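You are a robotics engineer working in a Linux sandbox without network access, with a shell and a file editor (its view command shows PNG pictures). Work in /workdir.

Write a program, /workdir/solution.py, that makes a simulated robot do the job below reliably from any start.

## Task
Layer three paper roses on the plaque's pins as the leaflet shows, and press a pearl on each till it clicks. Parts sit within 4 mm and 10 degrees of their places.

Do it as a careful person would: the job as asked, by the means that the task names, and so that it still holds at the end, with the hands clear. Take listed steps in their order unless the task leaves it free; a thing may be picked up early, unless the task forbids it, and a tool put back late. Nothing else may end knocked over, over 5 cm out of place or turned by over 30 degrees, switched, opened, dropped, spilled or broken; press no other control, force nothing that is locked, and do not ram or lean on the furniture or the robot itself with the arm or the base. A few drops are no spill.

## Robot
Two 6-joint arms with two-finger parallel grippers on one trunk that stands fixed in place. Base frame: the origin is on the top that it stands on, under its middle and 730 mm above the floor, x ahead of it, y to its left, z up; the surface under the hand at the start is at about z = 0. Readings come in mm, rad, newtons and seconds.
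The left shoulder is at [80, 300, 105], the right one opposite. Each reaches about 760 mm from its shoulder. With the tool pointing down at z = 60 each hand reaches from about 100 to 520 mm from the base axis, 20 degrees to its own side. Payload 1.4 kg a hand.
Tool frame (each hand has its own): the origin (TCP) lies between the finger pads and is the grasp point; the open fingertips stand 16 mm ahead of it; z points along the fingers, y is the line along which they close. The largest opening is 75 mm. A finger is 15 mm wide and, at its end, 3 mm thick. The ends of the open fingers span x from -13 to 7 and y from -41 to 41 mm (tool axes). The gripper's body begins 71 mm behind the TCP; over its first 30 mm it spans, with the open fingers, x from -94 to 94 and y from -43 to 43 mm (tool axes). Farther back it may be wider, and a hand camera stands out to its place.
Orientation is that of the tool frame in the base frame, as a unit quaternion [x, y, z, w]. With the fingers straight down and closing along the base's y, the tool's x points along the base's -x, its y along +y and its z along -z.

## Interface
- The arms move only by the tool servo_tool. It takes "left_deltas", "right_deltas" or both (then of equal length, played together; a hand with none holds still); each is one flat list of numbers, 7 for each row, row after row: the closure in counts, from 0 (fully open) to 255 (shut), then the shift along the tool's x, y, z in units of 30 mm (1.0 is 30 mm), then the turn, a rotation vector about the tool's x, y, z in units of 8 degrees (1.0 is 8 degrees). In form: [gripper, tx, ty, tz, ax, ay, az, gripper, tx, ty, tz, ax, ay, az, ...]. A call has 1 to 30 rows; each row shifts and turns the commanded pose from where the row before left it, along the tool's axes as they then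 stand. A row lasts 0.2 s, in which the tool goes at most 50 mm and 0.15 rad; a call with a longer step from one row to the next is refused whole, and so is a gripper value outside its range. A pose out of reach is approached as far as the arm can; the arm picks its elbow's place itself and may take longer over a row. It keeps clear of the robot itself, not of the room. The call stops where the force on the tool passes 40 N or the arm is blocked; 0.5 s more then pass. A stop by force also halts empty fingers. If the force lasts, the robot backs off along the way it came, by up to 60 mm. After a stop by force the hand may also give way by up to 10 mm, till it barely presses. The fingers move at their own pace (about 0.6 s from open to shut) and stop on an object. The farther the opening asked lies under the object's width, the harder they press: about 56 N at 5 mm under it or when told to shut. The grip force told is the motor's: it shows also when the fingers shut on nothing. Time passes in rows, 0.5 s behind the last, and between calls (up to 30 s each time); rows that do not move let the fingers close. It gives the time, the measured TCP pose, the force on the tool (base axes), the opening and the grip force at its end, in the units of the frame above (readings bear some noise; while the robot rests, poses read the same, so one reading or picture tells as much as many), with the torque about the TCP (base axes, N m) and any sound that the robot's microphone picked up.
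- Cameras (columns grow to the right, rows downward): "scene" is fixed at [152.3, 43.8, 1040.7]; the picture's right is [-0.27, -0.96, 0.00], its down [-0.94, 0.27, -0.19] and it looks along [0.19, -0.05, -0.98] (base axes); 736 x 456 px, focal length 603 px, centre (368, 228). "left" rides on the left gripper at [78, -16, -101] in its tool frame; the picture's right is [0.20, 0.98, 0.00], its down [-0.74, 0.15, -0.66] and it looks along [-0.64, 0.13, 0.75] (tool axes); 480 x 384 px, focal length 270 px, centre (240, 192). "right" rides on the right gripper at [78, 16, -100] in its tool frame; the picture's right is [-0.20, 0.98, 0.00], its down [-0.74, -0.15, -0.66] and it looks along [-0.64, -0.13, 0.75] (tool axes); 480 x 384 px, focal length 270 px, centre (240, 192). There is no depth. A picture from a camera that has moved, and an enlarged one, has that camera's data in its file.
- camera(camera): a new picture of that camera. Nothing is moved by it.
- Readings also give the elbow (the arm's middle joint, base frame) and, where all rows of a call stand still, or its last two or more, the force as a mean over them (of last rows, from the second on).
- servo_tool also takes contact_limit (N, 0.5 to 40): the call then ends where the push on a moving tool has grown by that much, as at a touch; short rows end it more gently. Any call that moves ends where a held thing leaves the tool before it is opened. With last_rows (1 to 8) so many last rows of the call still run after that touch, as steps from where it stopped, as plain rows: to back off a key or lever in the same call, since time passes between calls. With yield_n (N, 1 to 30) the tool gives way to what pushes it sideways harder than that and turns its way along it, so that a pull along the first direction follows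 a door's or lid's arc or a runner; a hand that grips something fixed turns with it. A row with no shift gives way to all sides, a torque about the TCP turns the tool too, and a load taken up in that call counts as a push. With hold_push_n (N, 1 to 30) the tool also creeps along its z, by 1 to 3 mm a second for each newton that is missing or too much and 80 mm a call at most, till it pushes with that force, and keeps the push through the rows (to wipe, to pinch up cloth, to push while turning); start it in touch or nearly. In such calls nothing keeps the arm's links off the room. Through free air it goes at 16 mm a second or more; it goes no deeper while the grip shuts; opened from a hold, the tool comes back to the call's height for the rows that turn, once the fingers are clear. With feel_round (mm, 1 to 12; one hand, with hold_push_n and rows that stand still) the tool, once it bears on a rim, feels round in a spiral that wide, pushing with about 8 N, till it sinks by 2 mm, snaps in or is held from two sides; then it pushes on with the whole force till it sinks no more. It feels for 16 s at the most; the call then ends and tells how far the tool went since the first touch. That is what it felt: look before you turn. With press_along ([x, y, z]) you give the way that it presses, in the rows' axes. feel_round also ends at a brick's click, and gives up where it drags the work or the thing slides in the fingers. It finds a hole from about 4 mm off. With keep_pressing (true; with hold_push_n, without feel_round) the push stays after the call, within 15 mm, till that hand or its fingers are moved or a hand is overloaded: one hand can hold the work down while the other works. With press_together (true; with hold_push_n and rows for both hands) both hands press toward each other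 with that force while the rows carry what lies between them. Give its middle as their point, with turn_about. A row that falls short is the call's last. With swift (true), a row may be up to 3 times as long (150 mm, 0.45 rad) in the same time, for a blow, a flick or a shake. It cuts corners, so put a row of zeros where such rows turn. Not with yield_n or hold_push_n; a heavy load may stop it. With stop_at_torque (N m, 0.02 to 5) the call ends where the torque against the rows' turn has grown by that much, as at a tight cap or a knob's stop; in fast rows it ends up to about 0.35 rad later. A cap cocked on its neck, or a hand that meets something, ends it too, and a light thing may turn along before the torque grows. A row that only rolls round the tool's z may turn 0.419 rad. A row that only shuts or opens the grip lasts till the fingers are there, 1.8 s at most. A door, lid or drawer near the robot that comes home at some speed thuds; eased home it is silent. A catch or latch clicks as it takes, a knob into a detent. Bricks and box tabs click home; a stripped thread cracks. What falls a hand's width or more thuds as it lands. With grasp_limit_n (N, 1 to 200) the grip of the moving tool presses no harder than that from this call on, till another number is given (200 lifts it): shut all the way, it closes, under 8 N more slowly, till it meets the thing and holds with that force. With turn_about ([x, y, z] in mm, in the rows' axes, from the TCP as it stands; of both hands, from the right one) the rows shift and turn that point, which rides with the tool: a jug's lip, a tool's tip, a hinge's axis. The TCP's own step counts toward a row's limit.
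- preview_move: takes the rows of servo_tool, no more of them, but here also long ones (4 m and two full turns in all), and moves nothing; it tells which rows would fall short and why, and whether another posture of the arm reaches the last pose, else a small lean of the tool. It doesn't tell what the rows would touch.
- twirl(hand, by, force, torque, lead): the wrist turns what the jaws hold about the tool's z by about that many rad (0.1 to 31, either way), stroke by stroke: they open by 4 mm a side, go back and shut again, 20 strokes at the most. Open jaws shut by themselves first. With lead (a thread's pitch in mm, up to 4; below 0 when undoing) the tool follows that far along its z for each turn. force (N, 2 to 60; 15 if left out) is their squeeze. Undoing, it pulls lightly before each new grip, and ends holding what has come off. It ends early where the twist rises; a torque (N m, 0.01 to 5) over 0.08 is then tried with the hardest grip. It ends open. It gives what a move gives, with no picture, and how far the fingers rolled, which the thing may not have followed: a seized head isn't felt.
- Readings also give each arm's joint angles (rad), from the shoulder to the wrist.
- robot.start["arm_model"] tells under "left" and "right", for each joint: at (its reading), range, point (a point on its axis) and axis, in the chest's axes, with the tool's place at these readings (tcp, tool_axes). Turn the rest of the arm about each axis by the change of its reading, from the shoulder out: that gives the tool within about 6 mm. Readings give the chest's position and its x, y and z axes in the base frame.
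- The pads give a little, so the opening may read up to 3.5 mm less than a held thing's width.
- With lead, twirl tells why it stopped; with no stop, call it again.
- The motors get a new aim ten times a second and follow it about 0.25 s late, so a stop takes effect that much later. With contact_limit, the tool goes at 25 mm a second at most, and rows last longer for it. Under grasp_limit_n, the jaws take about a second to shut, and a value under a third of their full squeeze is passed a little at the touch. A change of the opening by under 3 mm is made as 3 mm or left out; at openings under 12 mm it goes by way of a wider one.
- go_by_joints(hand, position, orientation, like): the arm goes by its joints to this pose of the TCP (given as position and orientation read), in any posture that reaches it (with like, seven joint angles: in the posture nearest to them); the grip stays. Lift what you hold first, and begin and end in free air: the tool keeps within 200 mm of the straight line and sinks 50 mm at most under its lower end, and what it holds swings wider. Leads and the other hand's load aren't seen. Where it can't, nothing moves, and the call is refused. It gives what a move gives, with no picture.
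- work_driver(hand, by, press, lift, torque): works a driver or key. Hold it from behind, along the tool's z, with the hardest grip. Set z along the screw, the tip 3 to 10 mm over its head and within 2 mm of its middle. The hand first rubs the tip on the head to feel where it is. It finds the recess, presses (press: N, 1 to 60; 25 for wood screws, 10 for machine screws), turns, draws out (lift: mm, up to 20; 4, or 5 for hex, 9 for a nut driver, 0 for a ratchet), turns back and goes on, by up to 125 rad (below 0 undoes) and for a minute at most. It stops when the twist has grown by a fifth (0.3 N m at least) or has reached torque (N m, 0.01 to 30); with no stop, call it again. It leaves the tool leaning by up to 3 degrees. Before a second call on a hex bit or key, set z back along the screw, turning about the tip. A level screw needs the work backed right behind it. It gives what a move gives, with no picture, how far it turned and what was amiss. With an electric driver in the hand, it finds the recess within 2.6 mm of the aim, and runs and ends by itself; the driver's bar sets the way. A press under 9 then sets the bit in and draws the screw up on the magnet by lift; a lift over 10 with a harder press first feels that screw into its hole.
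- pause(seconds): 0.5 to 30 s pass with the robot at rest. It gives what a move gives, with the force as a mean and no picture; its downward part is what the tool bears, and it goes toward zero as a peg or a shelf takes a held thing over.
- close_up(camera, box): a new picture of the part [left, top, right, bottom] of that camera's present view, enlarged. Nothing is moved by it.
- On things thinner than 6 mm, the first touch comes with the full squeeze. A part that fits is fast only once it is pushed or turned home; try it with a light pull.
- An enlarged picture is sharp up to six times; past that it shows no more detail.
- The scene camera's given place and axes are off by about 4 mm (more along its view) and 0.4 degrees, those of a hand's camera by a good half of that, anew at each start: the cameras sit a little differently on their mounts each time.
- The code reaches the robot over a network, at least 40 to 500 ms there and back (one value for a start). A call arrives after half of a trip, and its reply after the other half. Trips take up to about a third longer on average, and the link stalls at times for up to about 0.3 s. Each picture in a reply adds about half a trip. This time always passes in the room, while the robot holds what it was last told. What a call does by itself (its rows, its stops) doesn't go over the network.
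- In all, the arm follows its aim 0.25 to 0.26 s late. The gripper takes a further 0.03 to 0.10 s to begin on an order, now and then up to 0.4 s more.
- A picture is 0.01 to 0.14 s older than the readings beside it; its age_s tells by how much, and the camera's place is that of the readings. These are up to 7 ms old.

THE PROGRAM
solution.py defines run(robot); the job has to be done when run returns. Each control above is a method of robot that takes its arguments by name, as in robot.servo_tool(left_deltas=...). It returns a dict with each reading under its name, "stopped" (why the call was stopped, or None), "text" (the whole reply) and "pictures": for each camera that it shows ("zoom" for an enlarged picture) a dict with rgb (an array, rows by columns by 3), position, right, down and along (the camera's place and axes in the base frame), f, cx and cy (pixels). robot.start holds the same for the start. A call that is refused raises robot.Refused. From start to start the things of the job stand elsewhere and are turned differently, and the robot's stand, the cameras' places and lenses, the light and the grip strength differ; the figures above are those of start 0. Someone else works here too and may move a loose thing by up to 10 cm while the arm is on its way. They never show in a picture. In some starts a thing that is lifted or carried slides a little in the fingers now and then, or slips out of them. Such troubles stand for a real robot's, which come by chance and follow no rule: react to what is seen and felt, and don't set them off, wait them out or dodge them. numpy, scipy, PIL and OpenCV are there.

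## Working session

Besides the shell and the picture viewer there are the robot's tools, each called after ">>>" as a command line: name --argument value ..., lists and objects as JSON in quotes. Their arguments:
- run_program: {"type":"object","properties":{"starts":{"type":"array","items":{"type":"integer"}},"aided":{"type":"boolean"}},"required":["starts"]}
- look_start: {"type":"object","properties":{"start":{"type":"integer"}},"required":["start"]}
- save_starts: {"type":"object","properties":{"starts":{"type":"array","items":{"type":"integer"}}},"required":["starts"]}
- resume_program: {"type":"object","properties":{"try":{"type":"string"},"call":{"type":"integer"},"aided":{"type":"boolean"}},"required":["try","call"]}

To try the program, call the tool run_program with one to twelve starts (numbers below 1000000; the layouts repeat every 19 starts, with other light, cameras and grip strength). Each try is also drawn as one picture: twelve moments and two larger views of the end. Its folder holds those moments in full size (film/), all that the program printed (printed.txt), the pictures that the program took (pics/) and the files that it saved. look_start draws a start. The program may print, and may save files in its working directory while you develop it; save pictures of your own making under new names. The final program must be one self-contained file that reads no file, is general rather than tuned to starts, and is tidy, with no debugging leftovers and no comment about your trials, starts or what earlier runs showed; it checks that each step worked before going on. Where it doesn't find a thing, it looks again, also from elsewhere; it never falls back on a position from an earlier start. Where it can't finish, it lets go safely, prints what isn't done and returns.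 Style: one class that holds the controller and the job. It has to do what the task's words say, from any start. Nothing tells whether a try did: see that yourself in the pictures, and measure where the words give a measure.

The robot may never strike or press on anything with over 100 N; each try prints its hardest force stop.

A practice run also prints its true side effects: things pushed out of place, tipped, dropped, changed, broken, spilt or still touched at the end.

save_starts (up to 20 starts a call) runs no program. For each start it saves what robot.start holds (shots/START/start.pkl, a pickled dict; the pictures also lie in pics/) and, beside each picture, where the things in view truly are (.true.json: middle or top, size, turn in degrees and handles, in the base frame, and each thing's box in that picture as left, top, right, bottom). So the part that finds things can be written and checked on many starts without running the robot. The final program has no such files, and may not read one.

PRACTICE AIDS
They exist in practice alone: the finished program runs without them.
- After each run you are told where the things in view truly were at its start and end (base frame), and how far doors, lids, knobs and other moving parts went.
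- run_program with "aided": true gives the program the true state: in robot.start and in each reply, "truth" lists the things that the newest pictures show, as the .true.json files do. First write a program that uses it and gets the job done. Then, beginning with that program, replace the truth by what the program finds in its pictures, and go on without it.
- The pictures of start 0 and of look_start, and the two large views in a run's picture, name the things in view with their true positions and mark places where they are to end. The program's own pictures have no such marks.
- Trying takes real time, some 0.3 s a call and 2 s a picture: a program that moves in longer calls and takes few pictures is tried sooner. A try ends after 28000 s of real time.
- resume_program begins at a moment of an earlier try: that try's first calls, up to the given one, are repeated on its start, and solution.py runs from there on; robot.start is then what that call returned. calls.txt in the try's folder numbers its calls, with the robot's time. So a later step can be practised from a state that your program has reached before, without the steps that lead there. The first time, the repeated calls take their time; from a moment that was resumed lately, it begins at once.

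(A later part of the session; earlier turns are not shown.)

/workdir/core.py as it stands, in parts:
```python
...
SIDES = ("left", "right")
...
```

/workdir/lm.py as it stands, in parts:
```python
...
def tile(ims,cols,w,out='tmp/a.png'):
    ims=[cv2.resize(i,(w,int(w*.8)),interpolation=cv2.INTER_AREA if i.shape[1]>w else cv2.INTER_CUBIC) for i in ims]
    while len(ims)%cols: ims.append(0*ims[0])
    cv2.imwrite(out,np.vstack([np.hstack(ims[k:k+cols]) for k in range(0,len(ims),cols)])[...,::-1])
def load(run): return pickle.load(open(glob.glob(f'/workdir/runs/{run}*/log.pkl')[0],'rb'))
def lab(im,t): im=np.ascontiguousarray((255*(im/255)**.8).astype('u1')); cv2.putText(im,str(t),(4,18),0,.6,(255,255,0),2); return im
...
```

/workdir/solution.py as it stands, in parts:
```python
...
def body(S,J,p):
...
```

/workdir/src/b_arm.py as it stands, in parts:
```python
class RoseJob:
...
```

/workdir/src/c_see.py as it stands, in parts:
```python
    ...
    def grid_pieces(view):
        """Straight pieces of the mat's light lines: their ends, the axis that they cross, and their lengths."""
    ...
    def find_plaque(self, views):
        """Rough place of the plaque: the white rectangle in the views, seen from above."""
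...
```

```bash
cd /workdir && cat src/c_see.py src/d_hole.py src/y_tmp.py dev.py lm.py
```

```text
    # ---------------------------------------------------------------- the cameras' true places

    @staticmethod
    def view_of(picture):
        pose = frame(square_up(np.transpose([picture["right"], picture["down"], picture["along"]])), picture["position"])
        return Record(rgb=np.asarray(picture["rgb"]), focal=picture["f"], pose=pose,
                      centre=np.array([picture["cx"], picture["cy"]]) - 0.5)

    def look(self, hand):
        """A picture from the hand, with the camera's true pose."""
        view = self.view_of(self.robot.camera(camera=hand.side)["pictures"][hand.side])
        pose, jacobian = self.chain(hand, hand.joints)
        hand.joints = hand.joints + np.linalg.solve(jacobian, difference(view.pose @ inverse(hand.told_mount), pose))
        self.locate(hand, view)
        return view

    def enlarge(self, hand, view, point, radius):
        """An enlarged picture round a point of the view that the hand still has."""
        size = np.array(view.rgb.shape[1::-1], float)
        half = size / size[1] * max(radius * view.focal / np.linalg.norm(point - view.pose[:3, 3]), size[1] / 12)
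        middle = np.clip(project(view, point), half, size - half)
        box = np.r_[middle - half, middle + half].round().tolist()
        close = self.view_of(self.robot.close_up(camera=hand.side, box=box)["pictures"]["zoom"])
        close.pose = view.pose
        return close

    @staticmethod
    def finger_outline(opening):
        points, tangents = [], []
        for sign in (-1, 1):
            for first, last, count in FINGER_OUTLINE:
                ends = (np.array([first, last]) + [0, opening / 2, 0]) * [1, sign, 1]
                points.append(np.linspace(ends[0], ends[1], count))
                tangents.append(np.tile(ends[1] - ends[0], (count, 1)))
        return np.vstack(points), np.vstack(tangents)

    def fit_mount(self, hand, views):
        """Find where the camera sits on the gripper from the outline of the open fingers."""
        view, told = views[0], hand.mount
        gradients = [slopes(each, 1.2) for each in views]
        points, tangents = self.finger_outline(FULL_OPENING)

        def strength(pixels, normals):
            return np.mean([np.minimum(edge_strength(each, pixels, normals), 0.12) for each in gradients], 0)

        shifts = np.mgrid[-7:7.1:0.5, -7:7.1:0.5, -12:12.1:1.0].reshape(3, -1).T @ told[:3, :3].T
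        score = strength(project(view, points - shifts[:, None], told), outline(view, points, tangents, told)[1])
        change = np.r_[shifts[np.minimum(score, 0.05).mean(1).argmax()], 0, 0, 0]
        for span in (2.5, 1.5, 1.2, 1.2):
            pixels, normals = outline(view, points, tangents, nudged(told, change))
            offsets = np.linspace(-span, span, 31)
            found = strength(pixels[:, None] + offsets[:, None] * normals[:, None], normals[:, None])
            miss = (found ** 6) @ offsets / ((found ** 6).sum(1) + 1e-15)
            weight = np.minimum(found.max(1) / 0.05, 1) / (1 + (2 * miss / span) ** 2) / 0.4 ** 2
            effect = np.transpose([((project(view, points, nudged(told, change + 1e-4 * each)) - pixels) * normals).sum(1)
                                   for each in np.eye(6)]) / 1e-4
            prior = np.diag([1 / 4.0 ** 2] * 3 + [1 / 0.003 ** 2] * 3)
            change += np.linalg.solve((effect.T * weight) @ effect + prior, (effect.T * weight) @ miss - prior @ change)
        hand.mount = nudged(told, change)

    @staticmethod
    def grid_pieces(view):
        """Straight pieces of the mat's light lines: their ends, the axis that they cross, and their lengths."""
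        rgb = view.rgb.astype(np.float32)
        level = np.log(rgb.mean(2) + 8)
        du, dv, duu, duv, dvv = (ndimage.gaussian_filter(level, 1.1, order=order)
                                 for order in ((0, 1), (1, 0), (0, 2), (1, 1), (2, 0)))
        bend = (duu + dvv) / 2 - np.hypot((duu - dvv) / 2, duv)
        angle = np.arctan2(-2 * duv, dvv - duu) / 2
        normal = np.dstack([np.cos(angle), np.sin(angle)])
        offset = -(du * normal[..., 0] + dv * normal[..., 1]) / np.minimum(bend, -1e-6)
        red, green, blue = np.moveaxis(cv2.GaussianBlur(rgb, (0, 0), 2.0), 2, 0)
        ridge = (bend < -0.006) & (abs(duu + dvv - bend) < -0.45 * bend) & (abs(offset) * abs(normal).max(2) < 0.6)
        ridge &= (red > 0.98 * green) & (red < 1.5 * green) & (blue > 0.8 * green) & (blue < 1.12 * red)
        ridge[:3] = ridge[-3:] = ridge[:, :3] = ridge[:, -3:] = False
        rows, columns = np.nonzero(ridge)
        pixels = np.c_[columns, rows] + normal[ridge] * offset[ridge][:, None]
        run = abs(on_level(view, pixels + normal[ridge][:, ::-1] * [1, -1], MAT_TOP) - on_level(view, pixels, MAT_TOP))
        pieces = []
        for axis in (0, 1):
            chosen = (run[:, axis] < 0.58 * run[:, 1 - axis]) & (rays(view, pixels)[:, 2] < -0.2)
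            mask = np.zeros(ridge.shape, np.uint8)
            mask[rows[chosen], columns[chosen]] = 1
            count, labels = cv2.connectedComponents(mask)
            label, own = labels[rows[chosen], columns[chosen]], pixels[chosen]
            size = np.maximum(np.bincount(label, minlength=count), 1)
            middle = np.transpose([np.bincount(label, each, count) / size for each in own.T])
            u, v = (own - middle[label]).T
            uu, uv, vv = (np.bincount(label, each, count) / size for each in (u * u, u * v, v * v))
            long = (uu + vv) / 2 + np.hypot((uu - vv) / 2, uv)
            slant = np.arctan2(2 * uv, uu - vv) / 2
            half = np.c_[np.cos(slant), np.sin(slant)] * np.sqrt(long)[:, None]
            straight = (size >= 7) & (uu + vv - long < 0.35 ** 2)
            pieces.append(np.c_[middle - half, middle + half, np.full(count, axis), np.minimum(size, 40)][straight])
        pieces = np.vstack(pieces)
        return pieces[:, :4].reshape(-1, 2, 2), pieces[:, 4].astype(int), pieces[:, 5]

    @staticmethod
    def rough_grid_pose(view, ends, axis, size):
        """Camera pose from the grid alone, but for whole cells sideways."""
        pose = view.pose.copy()
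        along = np.eye(3)[1 - axis]
        for tolerance in (0.1, 0.07, 0.05, 0.03, 0.02, 0.015, 0.01, 0.01):
            sight = rays(view, ends, pose)
            plane = unit(np.cross(sight[:, 0], sight[:, 1]))
            miss, effect = (plane * along).sum(1), np.cross(plane, along)
            weight = size ** 2 / (1 + (miss / tolerance) ** 2) ** 2
            pose[:3, :3] = turn(-np.linalg.solve((effect.T * weight) @ effect + np.eye(3),
                                                 (effect.T * weight) @ miss)) @ pose[:3, :3]
        sight = rays(view, ends.mean(1), pose)
        spread = sight[:, :2] / np.maximum(-sight[:, 2:], 0.05)
        weight = size * (abs(miss) < 0.04) / (1 + (spread ** 2).sum(1))
        heights = pose[2, 3] - MAT_TOP + np.arange(-25, 25, 0.5)
        waves = np.exp(2j * np.pi * heights[:, None] * spread[np.arange(len(axis)), axis] / GRID)
        phases = np.transpose([waves @ (weight * (axis == each)) for each in (0, 1)])
        best = abs(phases).sum(1).argmax()
        place = -np.angle(phases[best]) * GRID / (2 * np.pi)
        pose[:3, 3] = *(place + np.round((pose[:2, 3] - place) / GRID) * GRID), heights[best] + MAT_TOP
        return pose

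    @staticmethod
    def fit_grid(view, ends, axis, size, pose, prior):
        """Refine a camera pose on the grid: the pose, its information matrix and the pieces that fit."""
        pixels, axis, size = ends.reshape(-1, 2), np.repeat(axis, 2), np.repeat(size, 2)
        index, expected = np.arange(len(axis)), view.pose
        for tolerance in (6, 4, 3, 2, 1.5, 1, 0.7, 0.5, 0.4, 0.4):
            sight = rays(view, pixels, pose)
            fall = np.minimum(sight[:, 2], -0.05)
            depth = (MAT_TOP - pose[2, 3]) / fall
            slide = np.eye(3)[axis] - np.outer(sight[index, axis] / fall, UP)
            scale = view.focal / depth / np.linalg.norm(slide, axis=1)
            miss = ((pose[axis, 3] + sight[index, axis] * depth + GRID / 2) % GRID - GRID / 2) * scale
            effect = np.c_[slide, np.cross(sight * depth[:, None], slide)] * scale[:, None]
            weight = size / 20 / (1 + (miss / tolerance) ** 2) ** 2 / max(0.3, tolerance / 2) ** 2
            certainty = (effect.T * weight) @ effect
            pose = nudged(pose, -np.linalg.solve(certainty + prior,
                                                 (effect.T * weight) @ miss + prior @ difference(pose, expected)))
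        return pose, certainty, (abs(miss) < 0.7).reshape(-1, 2).all(1)

    def locate(self, hand, view):
        """Give a hand's view its true pose, and learn the arm's errors from it."""
        view.pose, effect = self.camera(hand)
        view.side, view.opening, view.on_grid = hand.side, hand.opening, np.zeros((0, 2))
        ends, axis, size = self.grid_pieces(view)
        if len(axis) >= 8:
            doubt = effect @ hand.doubt @ effect.T
            starts = [view.pose] if np.trace(doubt[:3, :3]) < 3.0 ** 2 else []
            for start in starts + [None]:
                prior = np.linalg.inv(doubt) / (1 if start is not None else 100)
                start = self.rough_grid_pose(view, ends, axis, size) if start is None else start
                pose, certainty, fits = self.fit_grid(view, ends, axis, size, start, prior)
                if size[fits].sum() > 0.55 * size.sum() and fits.sum() >= (8 if start is view.pose else 30):
                    if start is not view.pose:
                        pose[:2, 3] -= self.whole_cells(difference(pose, view.pose), doubt)
                    self.learn(hand, pose, certainty)
                    view.pose = self.camera(hand)[0]
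                    view.on_grid = on_level(view, ends[fits].mean(1), MAT_TOP)[:, :2]
                    between = project(view, np.c_[view.on_grid + 5, np.full(fits.sum(), MAT_TOP)])
                    hand.mat_colour = np.median(sample(view.rgb, between), 0)
                    break
        view.mat_colour = hand.mat_colour

    @staticmethod
    def whole_cells(miss, doubt):
        """By how many whole cells a grid pose is off, judged by how the arm's errors hang together."""
        likely = doubt[:2, 2:] @ np.linalg.solve(doubt[2:, 2:], miss[2:])
        return np.round((miss[:2] - likely) / GRID) * GRID

    # ---------------------------------------------------------------- the plaque

    def plaque_frame(self, place=None):
        x, y, angle = self.plaque if place is None else place
        return frame(turn([0, 0, angle]), (x, y, 0))

    def pin(self, index):
        return carry(self.plaque_frame(), [*PINS[index], PIN_TOP])

    def plaque_outline(self, view, place):
        """Points, in the plaque's frame, where the view sees its edge against the mat, and outward normals."""
        eye = carry(inverse(self.plaque_frame(place)), view.pose[:3, 3])
        points, normals = [], []
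        for axis in (0, 1):
            for sign in (-1, 1):
                run = np.arange(4 - PLAQUE_HALF[1 - axis], PLAQUE_HALF[1 - axis] - 3, 3.0)
                edge = np.zeros((len(run), 3))
                edge[:, axis], edge[:, 1 - axis] = sign * PLAQUE_HALF[axis], run
                edge[:, 2] = PLAQUE_TOP if sign * eye[axis] < PLAQUE_HALF[axis] else MAT_TOP
                points.append(edge)
                normals.append(np.tile(sign * np.eye(3)[axis], (len(run), 1)))
        return np.vstack(points), np.vstack(normals)

    def find_plaque(self, views):
        """Rough place of the plaque: the white rectangle in the views, seen from above."""
        cell, corner = 2.0, np.array([60.0, -400.0])
        places = np.dstack([*np.moveaxis(np.moveaxis(np.mgrid[:260, :400], 0, 2) * cell + corner, 2, 0),
                            np.full((260, 400), PLAQUE_TOP)])
        vote = np.zeros(places.shape[:2], np.float32)
        for view in views:
            pixels = project(view, places)
            white = (sample(view.rgb, pixels) / view.mat_colour).min(2) > 1.4
            vote += (2 * white - 1) * self.in_sight(view, pixels)
        best = (0.0, None)
        for angle in np.radians(np.arange(-45, 46, 1.5)):
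            local = abs(np.moveaxis(np.mgrid[-75:76, -75:76], 0, 2) * cell @ turn([0, 0, angle])[:2, :2]) - PLAQUE_HALF
            shape = np.where(local.max(2) < 0, 1.0, np.where(local.max(2) < 14, -2.0, 0.0)).astype(np.float32)
            score = cv2.filter2D(np.sign(vote), -1, shape, borderType=cv2.BORDER_CONSTANT)
            if score.max() > best[0]:
                best = score.max(), np.r_[np.array(np.unravel_index(score.argmax(), score.shape)) * cell + corner, angle]
        return best[1] if best[0] * cell ** 2 > 0.3 * 4 * PLAQUE_HALF.prod() else None

    def track_plaque(self, view):
        """Refine the plaque's place, together with the camera's, on its edges; False if they aren't there."""
        hand = self.hands[view.side]
        effect = self.camera(hand)[1]
        prior = np.zeros((9, 9))
        prior[:6, :6] = np.linalg.inv(effect @ hand.doubt @ effect.T)
        prior[6:, 6:] = np.diag([1 / 3.0 ** 2, 1 / 3.0 ** 2, 1 / 0.03 ** 2])
        points, outward = self.plaque_outline(view, self.plaque)
        level = ndimage.gaussian_filter(view.rgb.min(2).astype(np.float32), 0.7)
        change = np.zeros(9)

        def pixels_of(change, shift=0.0):
            places = carry(self.plaque_frame(self.plaque + change[6:]), points + shift * outward)
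            return project(view, places, nudged(view.pose, change))

        free = self.in_sight(view, pixels_of(change))
        for span in (9.0, 5.0, 2.5, 2.0):
            pixels = pixels_of(change)
            normals = outline(view, carry(self.plaque_frame(), points), np.cross(UP, outward) @ self.plaque_frame()[:3, :3].T)[1]
            normals *= np.sign(((pixels_of(change, 0.5) - pixels) * normals).sum(1))[:, None]
            offsets = np.arange(-span, span + 0.01, 0.25)
            line = pixels[:, None] + offsets[:, None] * normals[:, None]
            inner, outer = sample(level, line - 0.7 * normals[:, None]), sample(level, line + 0.7 * normals[:, None])
            drop = np.maximum(inner - outer, 0)
            best = drop.argmax(1)
            sharp = drop * (abs(offsets - offsets[best][:, None]) <= 1.0)
            miss = sharp ** 3 @ offsets / ((sharp ** 3).sum(1) + 1e-9)
            edge = pixels + miss[:, None] * normals
            found = free & (sample(level, edge - 2 * normals) > 1.45 * sample(level, edge + 2 * normals) + 4)
            found &= (best > 0) & (best < len(offsets) - 1)
            effect = np.transpose([((pixels_of(change + 1e-4 * each) - pixels) * normals).sum(1) for each in np.eye(9)]) / 1e-4
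            step = np.zeros(9)
            for tolerance in (span, span / 2, span / 4):
                weight = found / (1 + ((miss - effect @ step) / tolerance) ** 2) ** 2 / 0.6 ** 2
                step = np.linalg.solve((effect.T * weight) @ effect + prior, (effect.T * weight) @ miss - prior @ change)
            change += step
        fits = found & (abs(miss - effect @ step) < 0.8)
        view.plaque_fit = [int((fits & (outward[:, axis] != 0)).sum()) for axis in (0, 1)], int(free.sum())
        if min(view.plaque_fit[0]) < 6 or fits.sum() < max(15, 0.35 * free.sum()):
            return False
        self.plaque = self.plaque + change[6:]
        self.learn(hand, nudged(view.pose, change), np.diag([1e4] * 3 + [1e8] * 3))
        view.pose = self.camera(hand)[0]
        return True

    def hand_mask(self, view):
        """Where the view shows its own gripper."""
        mask = np.zeros(view.rgb.shape[:2], np.uint8)
        if view.side in self.hands:
            mount = self.hands[view.side].mount
            finger = np.array([(7, 0, 16), (7, 3, 16), (-6, 0, 16), (-6, 3, 16), (7, 8, -12), (-30, 0, -12), (7, 0, -12)])
            root = np.array([(7, 8, -12), (-30, 0, -12), (7, 0, -12), (8, 28, -55), (-75, 0, -62), (10, -1, -70), (8, 30, -70)])
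            shapes = [(shape + [0, view.opening / 2, 0]) * [1, sign, 1] for shape in (finger, root) for sign in (-1, 1)]
            shapes.append(np.array([(x, y, z) for x in (-60, 8) for y in (-60, 60) for z in (-68, -90)]))
            for shape in shapes:
                cv2.fillConvexPoly(mask, cv2.convexHull(project(view, shape, mount).round().astype(np.int32)), 1)
        return cv2.dilate(mask, np.ones((5, 5), np.uint8))

    def in_sight(self, view, pixels):
        free = 1 - self.hand_mask(view)
        free[:4] = free[-4:] = free[:, :4] = free[:, -4:] = 0
        return sample(free.astype(np.float32), pixels) > 0.99

    def find_ring(self, view, centre, axis, radius, span):
        """Middle pixel of a circular edge expected within span of centre, and how clear the edge is."""
        basis = Rotation.align_vectors([axis], [UP])[0].as_matrix()
        spokes = circle(radius) @ basis.T
        pixels, normals = outline(view, centre + spokes, np.cross(axis, spokes))
        gradients = slopes(view, 1.3)
        reach = span * view.focal / np.linalg.norm(centre - view.pose[:3, 3])
        best = np.zeros(2)
        for width, step in ((reach, 1.0), (1.5, 0.1)):
            shifts = best + np.mgrid[-width:width + 0.01:step, -width:width + 0.01:step].reshape(2, -1).T
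            score = np.sqrt(edge_strength(gradients, pixels + shifts[:, None], normals)).mean(1)
            if step == 1.0:
                usual = np.median(score)
            best = shifts[score.argmax()]
        return project(view, centre) + best, score.max() / usual

    def __init__(self, robot):
        self.robot = robot
        self.hands = {side: self.new_hand(side) for side in SIDES}
        self.plaque = None
import sys,pickle,time; sys.path.insert(0,'/workdir')
from core import *
np.set_printoptions(precision=2,suppress=True,linewidth=220)
class Spy:
    def __init__(s,robot): s.r=robot; s.start=robot.start; s.Refused=robot.Refused; s.log=[('start',{},robot.start)]; s.out=open('out.txt','w',buffering=1); s.clock=0; s.tag=None
    def __getattr__(s,n):
        def f(**k):
            r=getattr(s.r,n)(**k); s.log.append((n,dict(k,tag=s.tag),r)); s.clock=r.get('clock',s.clock)
            extra=[l for l in r['text'].split('\n') if not l.startswith(('clock','left','right','chest'))]
            if n not in('camera','close_up') and (r['stopped'] or extra): s.p('   !!',n,r['stopped'],extra)
            return r
        return f
    def p(s,*a): print(f'[{len(s.log)-1:3d} {s.clock:5.0f}]',*[round(float(x),2) if isinstance(x,(float,np.floating)) else x for x in a],file=s.out)
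    def save(s): pickle.dump(s.log,open('log.pkl','wb'))
rad=np.radians
def bearing(H,p): return np.arctan2(p[1]-H.points[0,1],p[0]-H.points[0,0])
def held(R,tip,off=(0,0,TIP)): return frame(R,np.asarray(tip,float)-R@off)
import sys,pickle,numpy as np,cv2,glob
def tile(ims,cols,w,out='tmp/a.png'):
    ims=[cv2.resize(i,(w,int(w*.8)),interpolation=cv2.INTER_AREA if i.shape[1]>w else cv2.INTER_CUBIC) for i in ims]
    while len(ims)%cols: ims.append(0*ims[0])
    cv2.imwrite(out,np.vstack([np.hstack(ims[k:k+cols]) for k in range(0,len(ims),cols)])[...,::-1])
def load(run): return pickle.load(open(glob.glob(f'/workdir/runs/{run}*/log.pkl')[0],'rb'))
def lab(im,t): im=np.ascontiguousarray((255*(im/255)**.8).astype('u1')); cv2.putText(im,str(t),(4,18),0,.6,(255,255,0),2); return im
if __name__=='__main__':
    log=load(sys.argv[1])
    tile([lab(list(log[int(i)][2]['pictures'].values())[0]['rgb'],i) for i in sys.argv[4:]],int(sys.argv[2]),int(sys.argv[3]))
```

```bash
cd /workdir && cat solution.py && ls runs && cat runs/012_start0/out.txt && python -c "
from lm import *
log=load('012_start0')
for t in log[0][2]['truth']: print(t)
"
```

```text
import sys; sys.path.insert(0,'/workdir')
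from dev import *
def run(robot):
    S=Spy(robot); J=RoseJob(S); p=S.p
    try: body(S,J,p)
    finally: S.save()
def polar(H,r,az,z,lean,head=0):
    s=1 if H.side=='left' else -1; a=s*rad(az)
    return pose_with(attitude(a+s*rad(head),rad(lean)),np.r_[H.points[0,:2]+r*np.array([np.cos(a),np.sin(a)]),z])
def body(S,J,p):
    truth=[t for t in S.start['truth'] if 'layer' in t['name'] or 'pearl' in t['name']] if isinstance(S.start['truth'],list) else S.start['truth']
    for side in SIDES:
        H=J.hands[side]; v=J.view_of(S.start['pictures'][side]); J.fit_mount(H,[v]); J.locate(H,v); S.tag='survey'
        for a in ((360,-20,115,0),(370,-45,115,0),(210,-65,115,-8),(140,-35,100,-10),(140,25,110,-5),(250,15,135,0)):
            J.go(H,[polar(H,*a)]); v=J.look(H); p(side,a,len(v.on_grid),H.errors[18:21])
        J.go(H,[polar(H,170,20,170,15)])
    S.tag='scene'; S.camera(camera='scene')
    odd=[t for t in truth if 'pearl' in t['name'] or t['tilt']>2]+[t for t in truth if 'small' in t['name']][:1]
    for side in SIDES:
        H=J.hands[side]
        for t in odd:
            P=np.array(t['centre'])+[*H.errors[18:20],0]
            if (P[1]>0)!=(side=='left'): continue
            S.tag=('hover',t['name'],tuple(t['centre']),t['tilt']); R=attitude(bearing(H,P),0); here=J.tool(H)
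            try:
                J.go(H,[nudged(here,np.r_[0,0,max(0,105-here[2,3]),0,0,0]),pose_with(R,np.r_[P[:2],95]),pose_with(R,np.r_[P[:2],50])]); v=J.look(H); J.enlarge(H,v,P,30)
            except Unfinished: p('far',P)
        here=J.tool(H); J.go(H,[nudged(here,np.r_[0,0,max(0,115-here[2,3]),0,0,0]),polar(H,170,20,170,15)])
002_start3
003_start2
004_start0
005_start0
005_start5
006_start0
006_start5
007_start0
007_start5
008_start0
008_start5
009_start14
009_start5
010_start14
011_start14
012_start0
012_start10
012_start11
012_start12
012_start13
012_start17
012_start18
012_start2
012_start6
012_start8
[  2     3] left (360, -20, 115, 0) 293 [ 5.31 -2.12 -0.52]
[  4     6] left (370, -45, 115, 0) 280 [ 5.37 -1.91 -0.59]
[  6    10] left (210, -65, 115, -8) 151 [ 6.12 -1.58 -0.49]
[  8    12] left (140, -35, 100, -10) 229 [ 6.1  -1.69 -0.58]
[ 10    17] left (140, 25, 110, -5) 177 [ 5.94 -1.35 -0.79]
[ 12    20] left (250, 15, 135, 0) 266 [ 5.93 -1.37 -0.83]
[ 15    25] right (360, -20, 115, 0) 296 [ 0.67  3.47 -0.06]
[ 17    28] right (370, -45, 115, 0) 314 [-0.62  2.29  0.38]
[ 19    32] right (210, -65, 115, -8) 220 [-0.19  2.84 -0.14]
[ 21    35] right (140, -35, 100, -10) 175 [-0.12  2.57 -0.61]
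[ 23    40] right (140, 25, 110, -5) 125 [-0.14  2.52 -0.72]
[ 25    42] right (250, 15, 135, 0) 139 [ 0.1   2.54 -0.89]
{'name': 'green leaf layer', 'centre': [537.0, 308.0, 16.0], 'size': [58.0, 58.0, 14.0], 'yaw': 82.0, 'tilt': 0, 'foot_top_z': [9.0, 23.0]}
{'name': 'green leaf layer', 'centre': [245.0, -120.0, 16.0], 'size': [58.0, 58.0, 14.0], 'yaw': -76.0, 'tilt': 0, 'foot_top_z': [9.0, 23.0]}
{'name': 'green leaf layer', 'centre': [509.0, -179.0, 16.0], 'size': [58.0, 58.0, 14.0], 'yaw': 47.0, 'tilt': 0, 'foot_top_z': [9.0, 23.0]}
{'name': 'large pink petal layer', 'centre': [297.0, -294.0, 16.0], 'size': [47.0, 47.0, 14.0], 'yaw': -161.0, 'tilt': 0, 'foot_top_z': [9.0, 23.0]}
{'name': 'large yellow petal layer', 'centre': [202.0, 199.0, 8.0], 'size': [47.0, 47.0, 14.0], 'yaw': -14.0, 'tilt': 5, 'foot_top_z': [-2.0, 17.0]}
{'name': 'large teal petal layer', 'centre': [348.0, 222.0, 16.0], 'size': [47.0, 47.0, 14.0], 'yaw': -129.0, 'tilt': 0, 'foot_top_z': [9.0, 23.0]}
{'name': 'medium pink petal layer', 'centre': [532.0, 214.0, 16.0], 'size': [36.0, 36.0, 14.0], 'yaw': -20.0, 'tilt': 0, 'foot_top_z': [9.0, 23.0]}
{'name': 'medium yellow petal layer', 'centre': [213.0, 92.0, 12.0], 'size': [36.0, 36.0, 14.0], 'yaw': -54.0, 'tilt': 51, 'foot_top_z': [-12.0, 36.0]}
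{'name': 'medium teal petal layer', 'centre': [358.0, 305.0, 16.0], 'size': [36.0, 36.0, 14.0], 'yaw': 12.0, 'tilt': 0, 'foot_top_z': [9.0, 23.0]}
{'name': 'small pink petal layer', 'centre': [497.0, -79.0, 16.0], 'size': [25.0, 25.0, 14.0], 'yaw': -170.0, 'tilt': 0, 'foot_top_z': [9.0, 23.0]}
{'name': 'small yellow petal layer', 'centre': [443.0, 249.0, 16.0], 'size': [25.0, 25.0, 14.0], 'yaw': 72.0, 'tilt': 0, 'foot_top_z': [9.0, 23.0]}
{'name': 'small teal petal layer', 'centre': [393.0, -162.0, 16.0], 'size': [25.0, 25.0, 14.0], 'yaw': 145.0, 'tilt': 0, 'foot_top_z': [9.0, 23.0]}
{'name': 'pearl cap', 'centre': [449.0, 158.0, 16.0], 'size': [14.0, 14.0, 18.0], 'yaw': -16.0, 'tilt': 89, 'foot_top_z': [9.0, 23.0]}
{'name': 'pearl cap', 'centre': [347.0, -123.0, 16.0], 'size': [14.0, 14.0, 18.0], 'yaw': 122.0, 'tilt': 89, 'foot_top_z': [9.0, 23.0]}
{'name': 'pearl cap', 'centre': [423.0, 104.0, 16.0], 'size': [14.0, 14.0, 18.0], 'yaw': 19.0, 'tilt': 89, 'foot_top_z': [9.0, 23.0]}
{'name': 'teal t-shirt', 'centre': [338.0, -450.0, 33.0], 'corners': [[226.0, -414.0, 12.0], [321.0, -529.0, 70.0], [432.0, -509.0, 4.0], [403.0, -351.0, 11.0]], 'top_z': 104.0, 'own_corners': [[259.0, -397.0, 2.0], [434.0, -377.0, 5.0], [405.0, -445.0, 1.0], [316.0, -453.0, 1.0]], 'lies_open': 0.18, 'neck': [402.0, -467.0, 2.0]}
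```

View /workdir/start0/pics/000_scene.png

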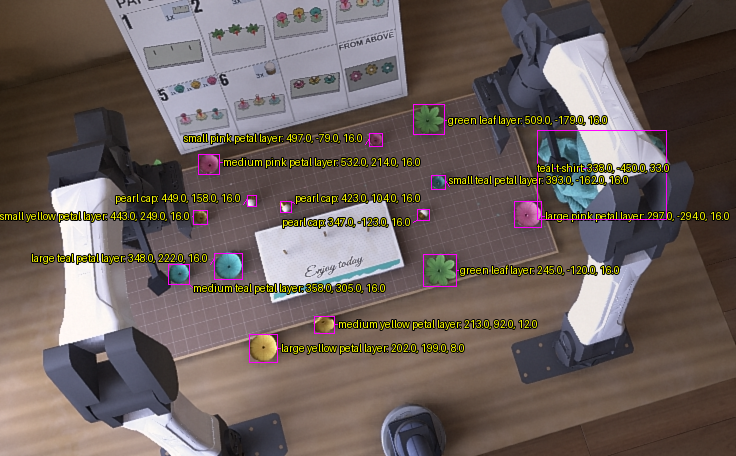

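```bash
cd /workdir && python - <<'E'
from lm import *
log=load('012_start0')
ims=[lab(list(r['pictures'].values())[0]['rgb'],i) for i,(n,k,r) in enumerate(log) if n=='camera' and k['tag']=='survey']
tile(ims,4,400,'tmp/a.png')
ims=[]
for run in ['012_start0','012_start2','012_start6','012_start8','012_start10']:
    log=load(run)
    for i,(n,k,r) in enumerate(log):
        if n=='close_up': ims.append(lab(list(r['pictures'].values())[0]['rgb'],f"{k['tag'][1][:8]} {k['tag'][3]}"))
print(len(ims))
tile(ims[:30],6,260,'tmp/b.png')
E
```

```text
25
```

View /workdir/tmp/a.png

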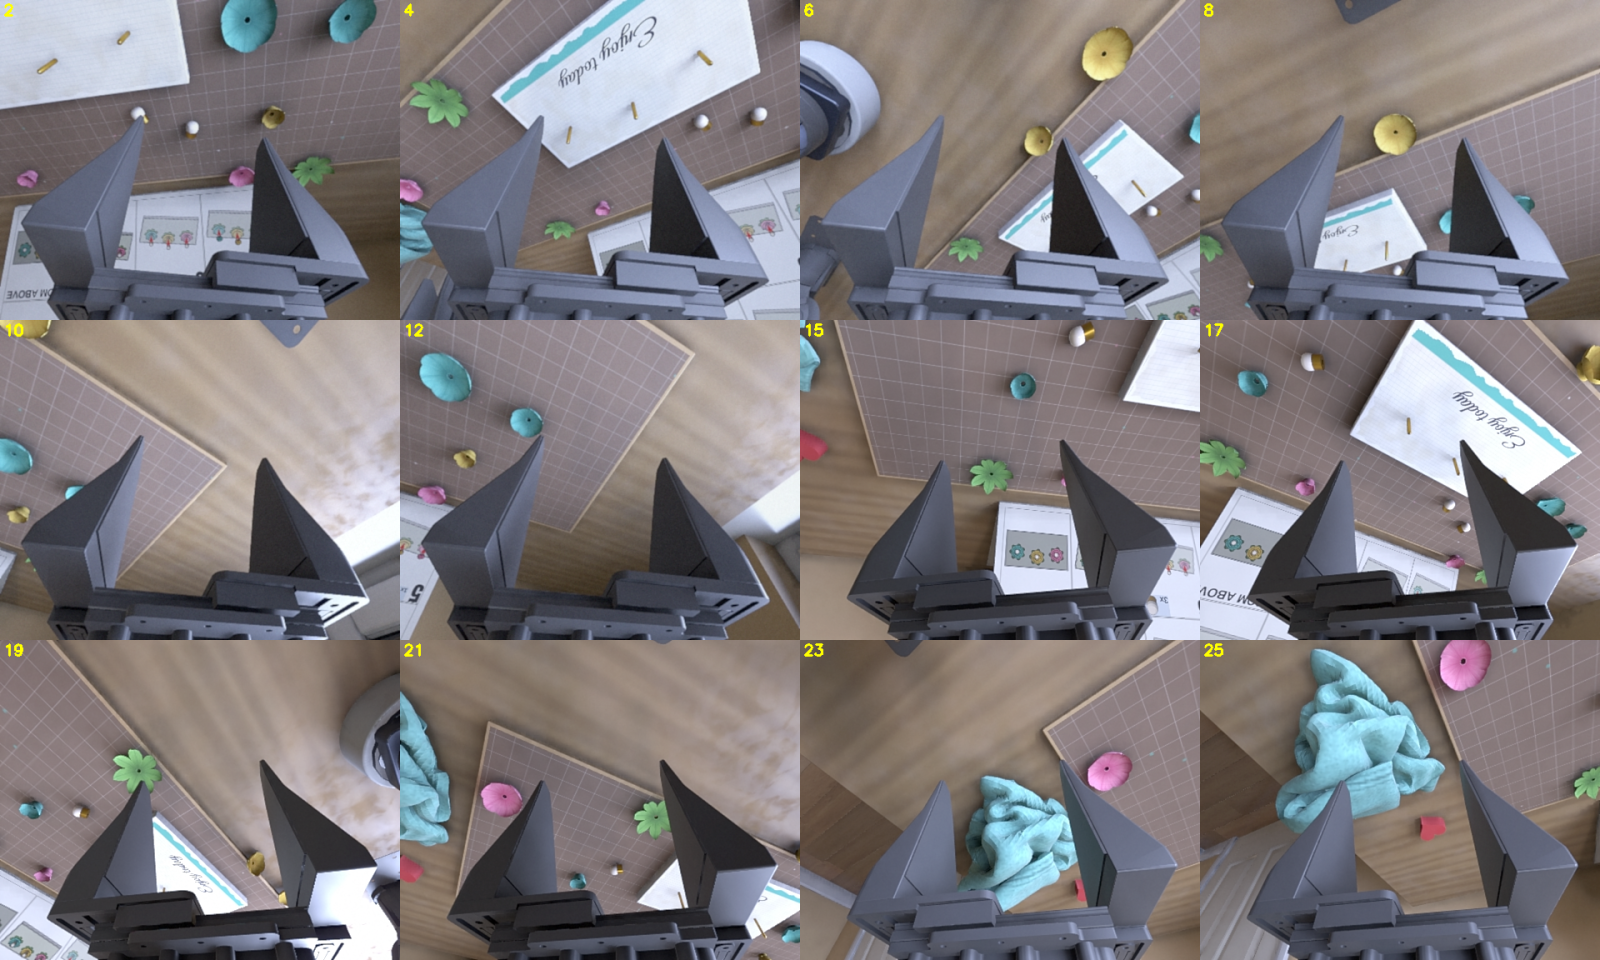

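View /workdir/tmp/b.png

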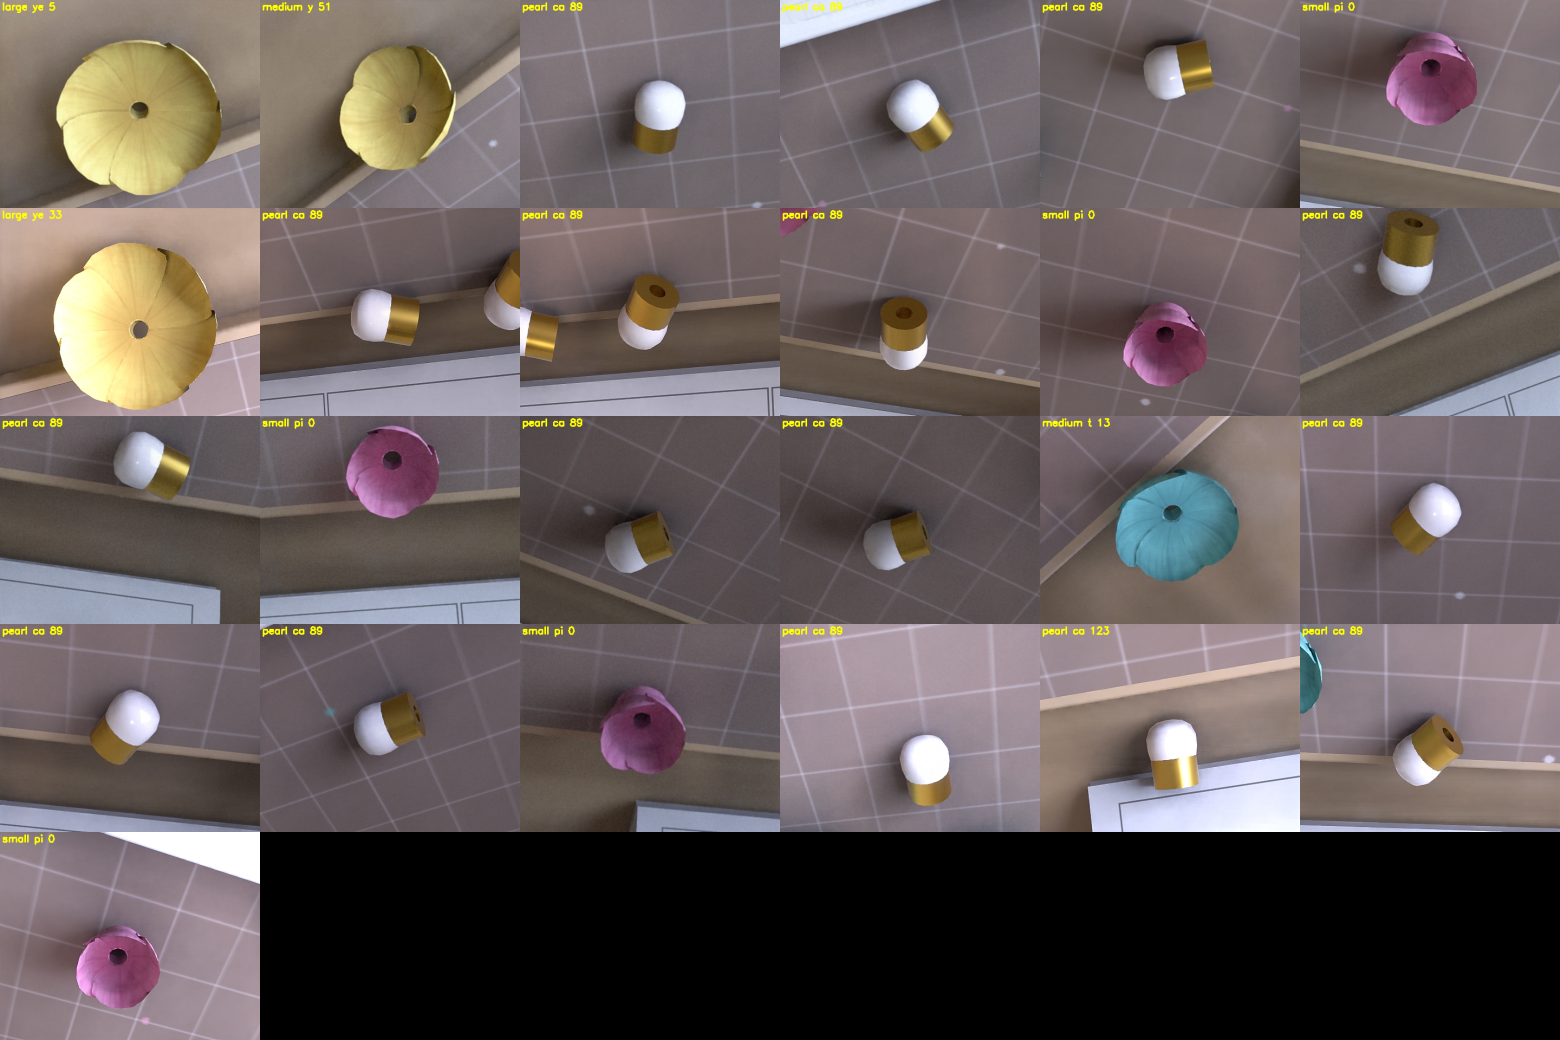

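```bash
cd /workdir && cp solution.py s012.py && cat > rp.py <<'E'
from dev import *
from lm import *
class Replay:
    class Refused(Exception): pass
    def __init__(s,log): s.log=log; s.i=0; s.start=log[0][2]; s.tag=None
    def __getattr__(s,n):
        def f(**k):
            s.i+=1
            assert s.log[s.i][0]==n,(s.i,n,s.log[s.i][0])
            return s.log[s.i][2]
        return f
E
cat > t18.py <<'E'
from rp import *
import s012
out={}
for st in (0,2,6,8,10,11,12,13,17,18):
    log=pickle.load(open(f'runs/012_start{st}/log.pkl','rb')); S=Replay(log); J=RoseJob(S); V=[]
    loc=J.locate
    def locate(H,v,loc=loc):
        loc(H,v); v.tag=S.tag; v.call=S.i; V.append(v)
    J.locate=locate
    enl=J.enlarge
    def enlarge(H,v,p,r,enl=enl):
        z=enl(H,v,p,r); v.zoom=z; return z
    J.enlarge=enlarge
    s012.body(S,J,lambda *a:None)
    row=[]
    for side in SIDES:
        vs=[v for v in V if v.side==side][:7]
        pl=J.find_plaque(vs)
        row.append((side,[len(v.on_grid) for v in vs],J.hands[side].errors[18:21].round(1),None if pl is None else pl.round(2)))
    print(st,row)
    out[st]=(V,log[0][2]['truth'],{s:J.hands[s] for s in SIDES},[r for n,k,r in log if k.get('tag')=='scene'][0]['pictures']['scene'])
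pickle.dump(out,open('tmp/V12.pkl','wb'))
E
time python t18.py
```

```text
0 [('left', [239, 293, 280, 151, 229, 177, 266], array([ 6.7, -1.4,  0.6]), array([338.,  52.,   0.])), ('right', [198, 296, 314, 220, 175, 125, 139], array([-0. ,  2.5, -2.2]), array([318.,  50.,   0.]))]
2 [('left', [226, 326, 281, 169, 219, 162, 252], array([ 4.9, -0.3, -1.1]), array([340.,  52.,   0.])), ('right', [163, 313, 322, 195, 182, 95, 129], array([ 1. , -0.5, -2. ]), array([338.,  50.,   0.]))]
6 [('left', [169, 151, 242, 197, 307, 273, 232], array([ 6.8,  8. , -6.1]), array([220., 110.,   0.])), ('right', [0, 137, 210, 246, 274, 0, 0], array([ 1.3, -9.6,  0.2]), array([238.,  90.,   0.]))]
8 [('left', [248, 284, 292, 166, 199, 242, 329], array([11.6, 10.7, -1.6]), array([338., 110.,   0.])), ('right', [130, 243, 266, 192, 0, 0, 0], array([-9.2, -7.4, -0.6]), array([320.,  90.,   0.]))]
10 [('left', [0, 271, 324, 204, 170, 0, 0], array([-3.1,  7.7, -1. ]), array([340., -86.,   0.])), ('right', [262, 281, 312, 166, 185, 178, 267], array([ 1.5, 11.4, -0.9]), array([338., -90.,   0.]))]
11 [('left', [261, 277, 292, 165, 194, 204, 280], array([10.6, -8.6, -0.4]), array([338.,  90.,   0.])), ('right', [137, 244, 361, 207, 160, 0, 0], array([10.4,  9.6, -1.7]), array([338., 110.,   0.]))]
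12 [('left', [134, 250, 284, 217, 177, 0, 111], array([ 4. ,  9.5, -2.8]), array([320., -86.,   0.])), ('right', [287, 260, 274, 0, 176, 237, 308], array([-7.2, -5.2, -5.2]), array([ 338., -110.,    0.]))]
13 [('left', [130, 272, 359, 205, 155, 0, 0], array([ 6.4, -7.6, -0.6]), array([ 340., -106.,    0.])), ('right', [267, 284, 318, 191, 236, 239, 300], array([-4.1,  2.6, -1.9]), array([318., -90.,   0.]))]
17 [('left', [174, 272, 277, 195, 182, 0, 126], array([-7.6, -3.3, -1.6]), array([320., -42.,   0.])), ('right', [242, 307, 266, 0, 0, 169, 226], array([11.5, -3. , -1.5]), array([338., -50.,   0.]))]
18 [('left', [206, 309, 290, 201, 208, 110, 180], array([ 3.8, -7.8, -0.8]), array([338.,  -6.,   0.])), ('right', [236, 312, 270, 180, 242, 138, 224], array([ 8.5, -7.8, -1.4]), array([340., -10.,   0.]))]
real	0m32.350s
user	0m31.256s
sys	0m2.698s
```

```bash
cd /workdir && python - <<'E'
from rp import *
D=pickle.load(open('tmp/V12.pkl','rb')); ims=[]
for st,(V,T,H,sc) in D.items():
    for v in V:
        if len(v.on_grid)==0:
            e,a,s=RoseJob.grid_pieces(v); im=lab(v.rgb,f'{st} {v.side} {v.call} n={len(a)}')
            for p,q in e: cv2.line(im,tuple(p.round().astype(int)),tuple(q.round().astype(int)),(0,255,0),1)
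            ims.append(im)
print(len(ims)); tile(ims[:20],5,320)
E
```

```text
27
```

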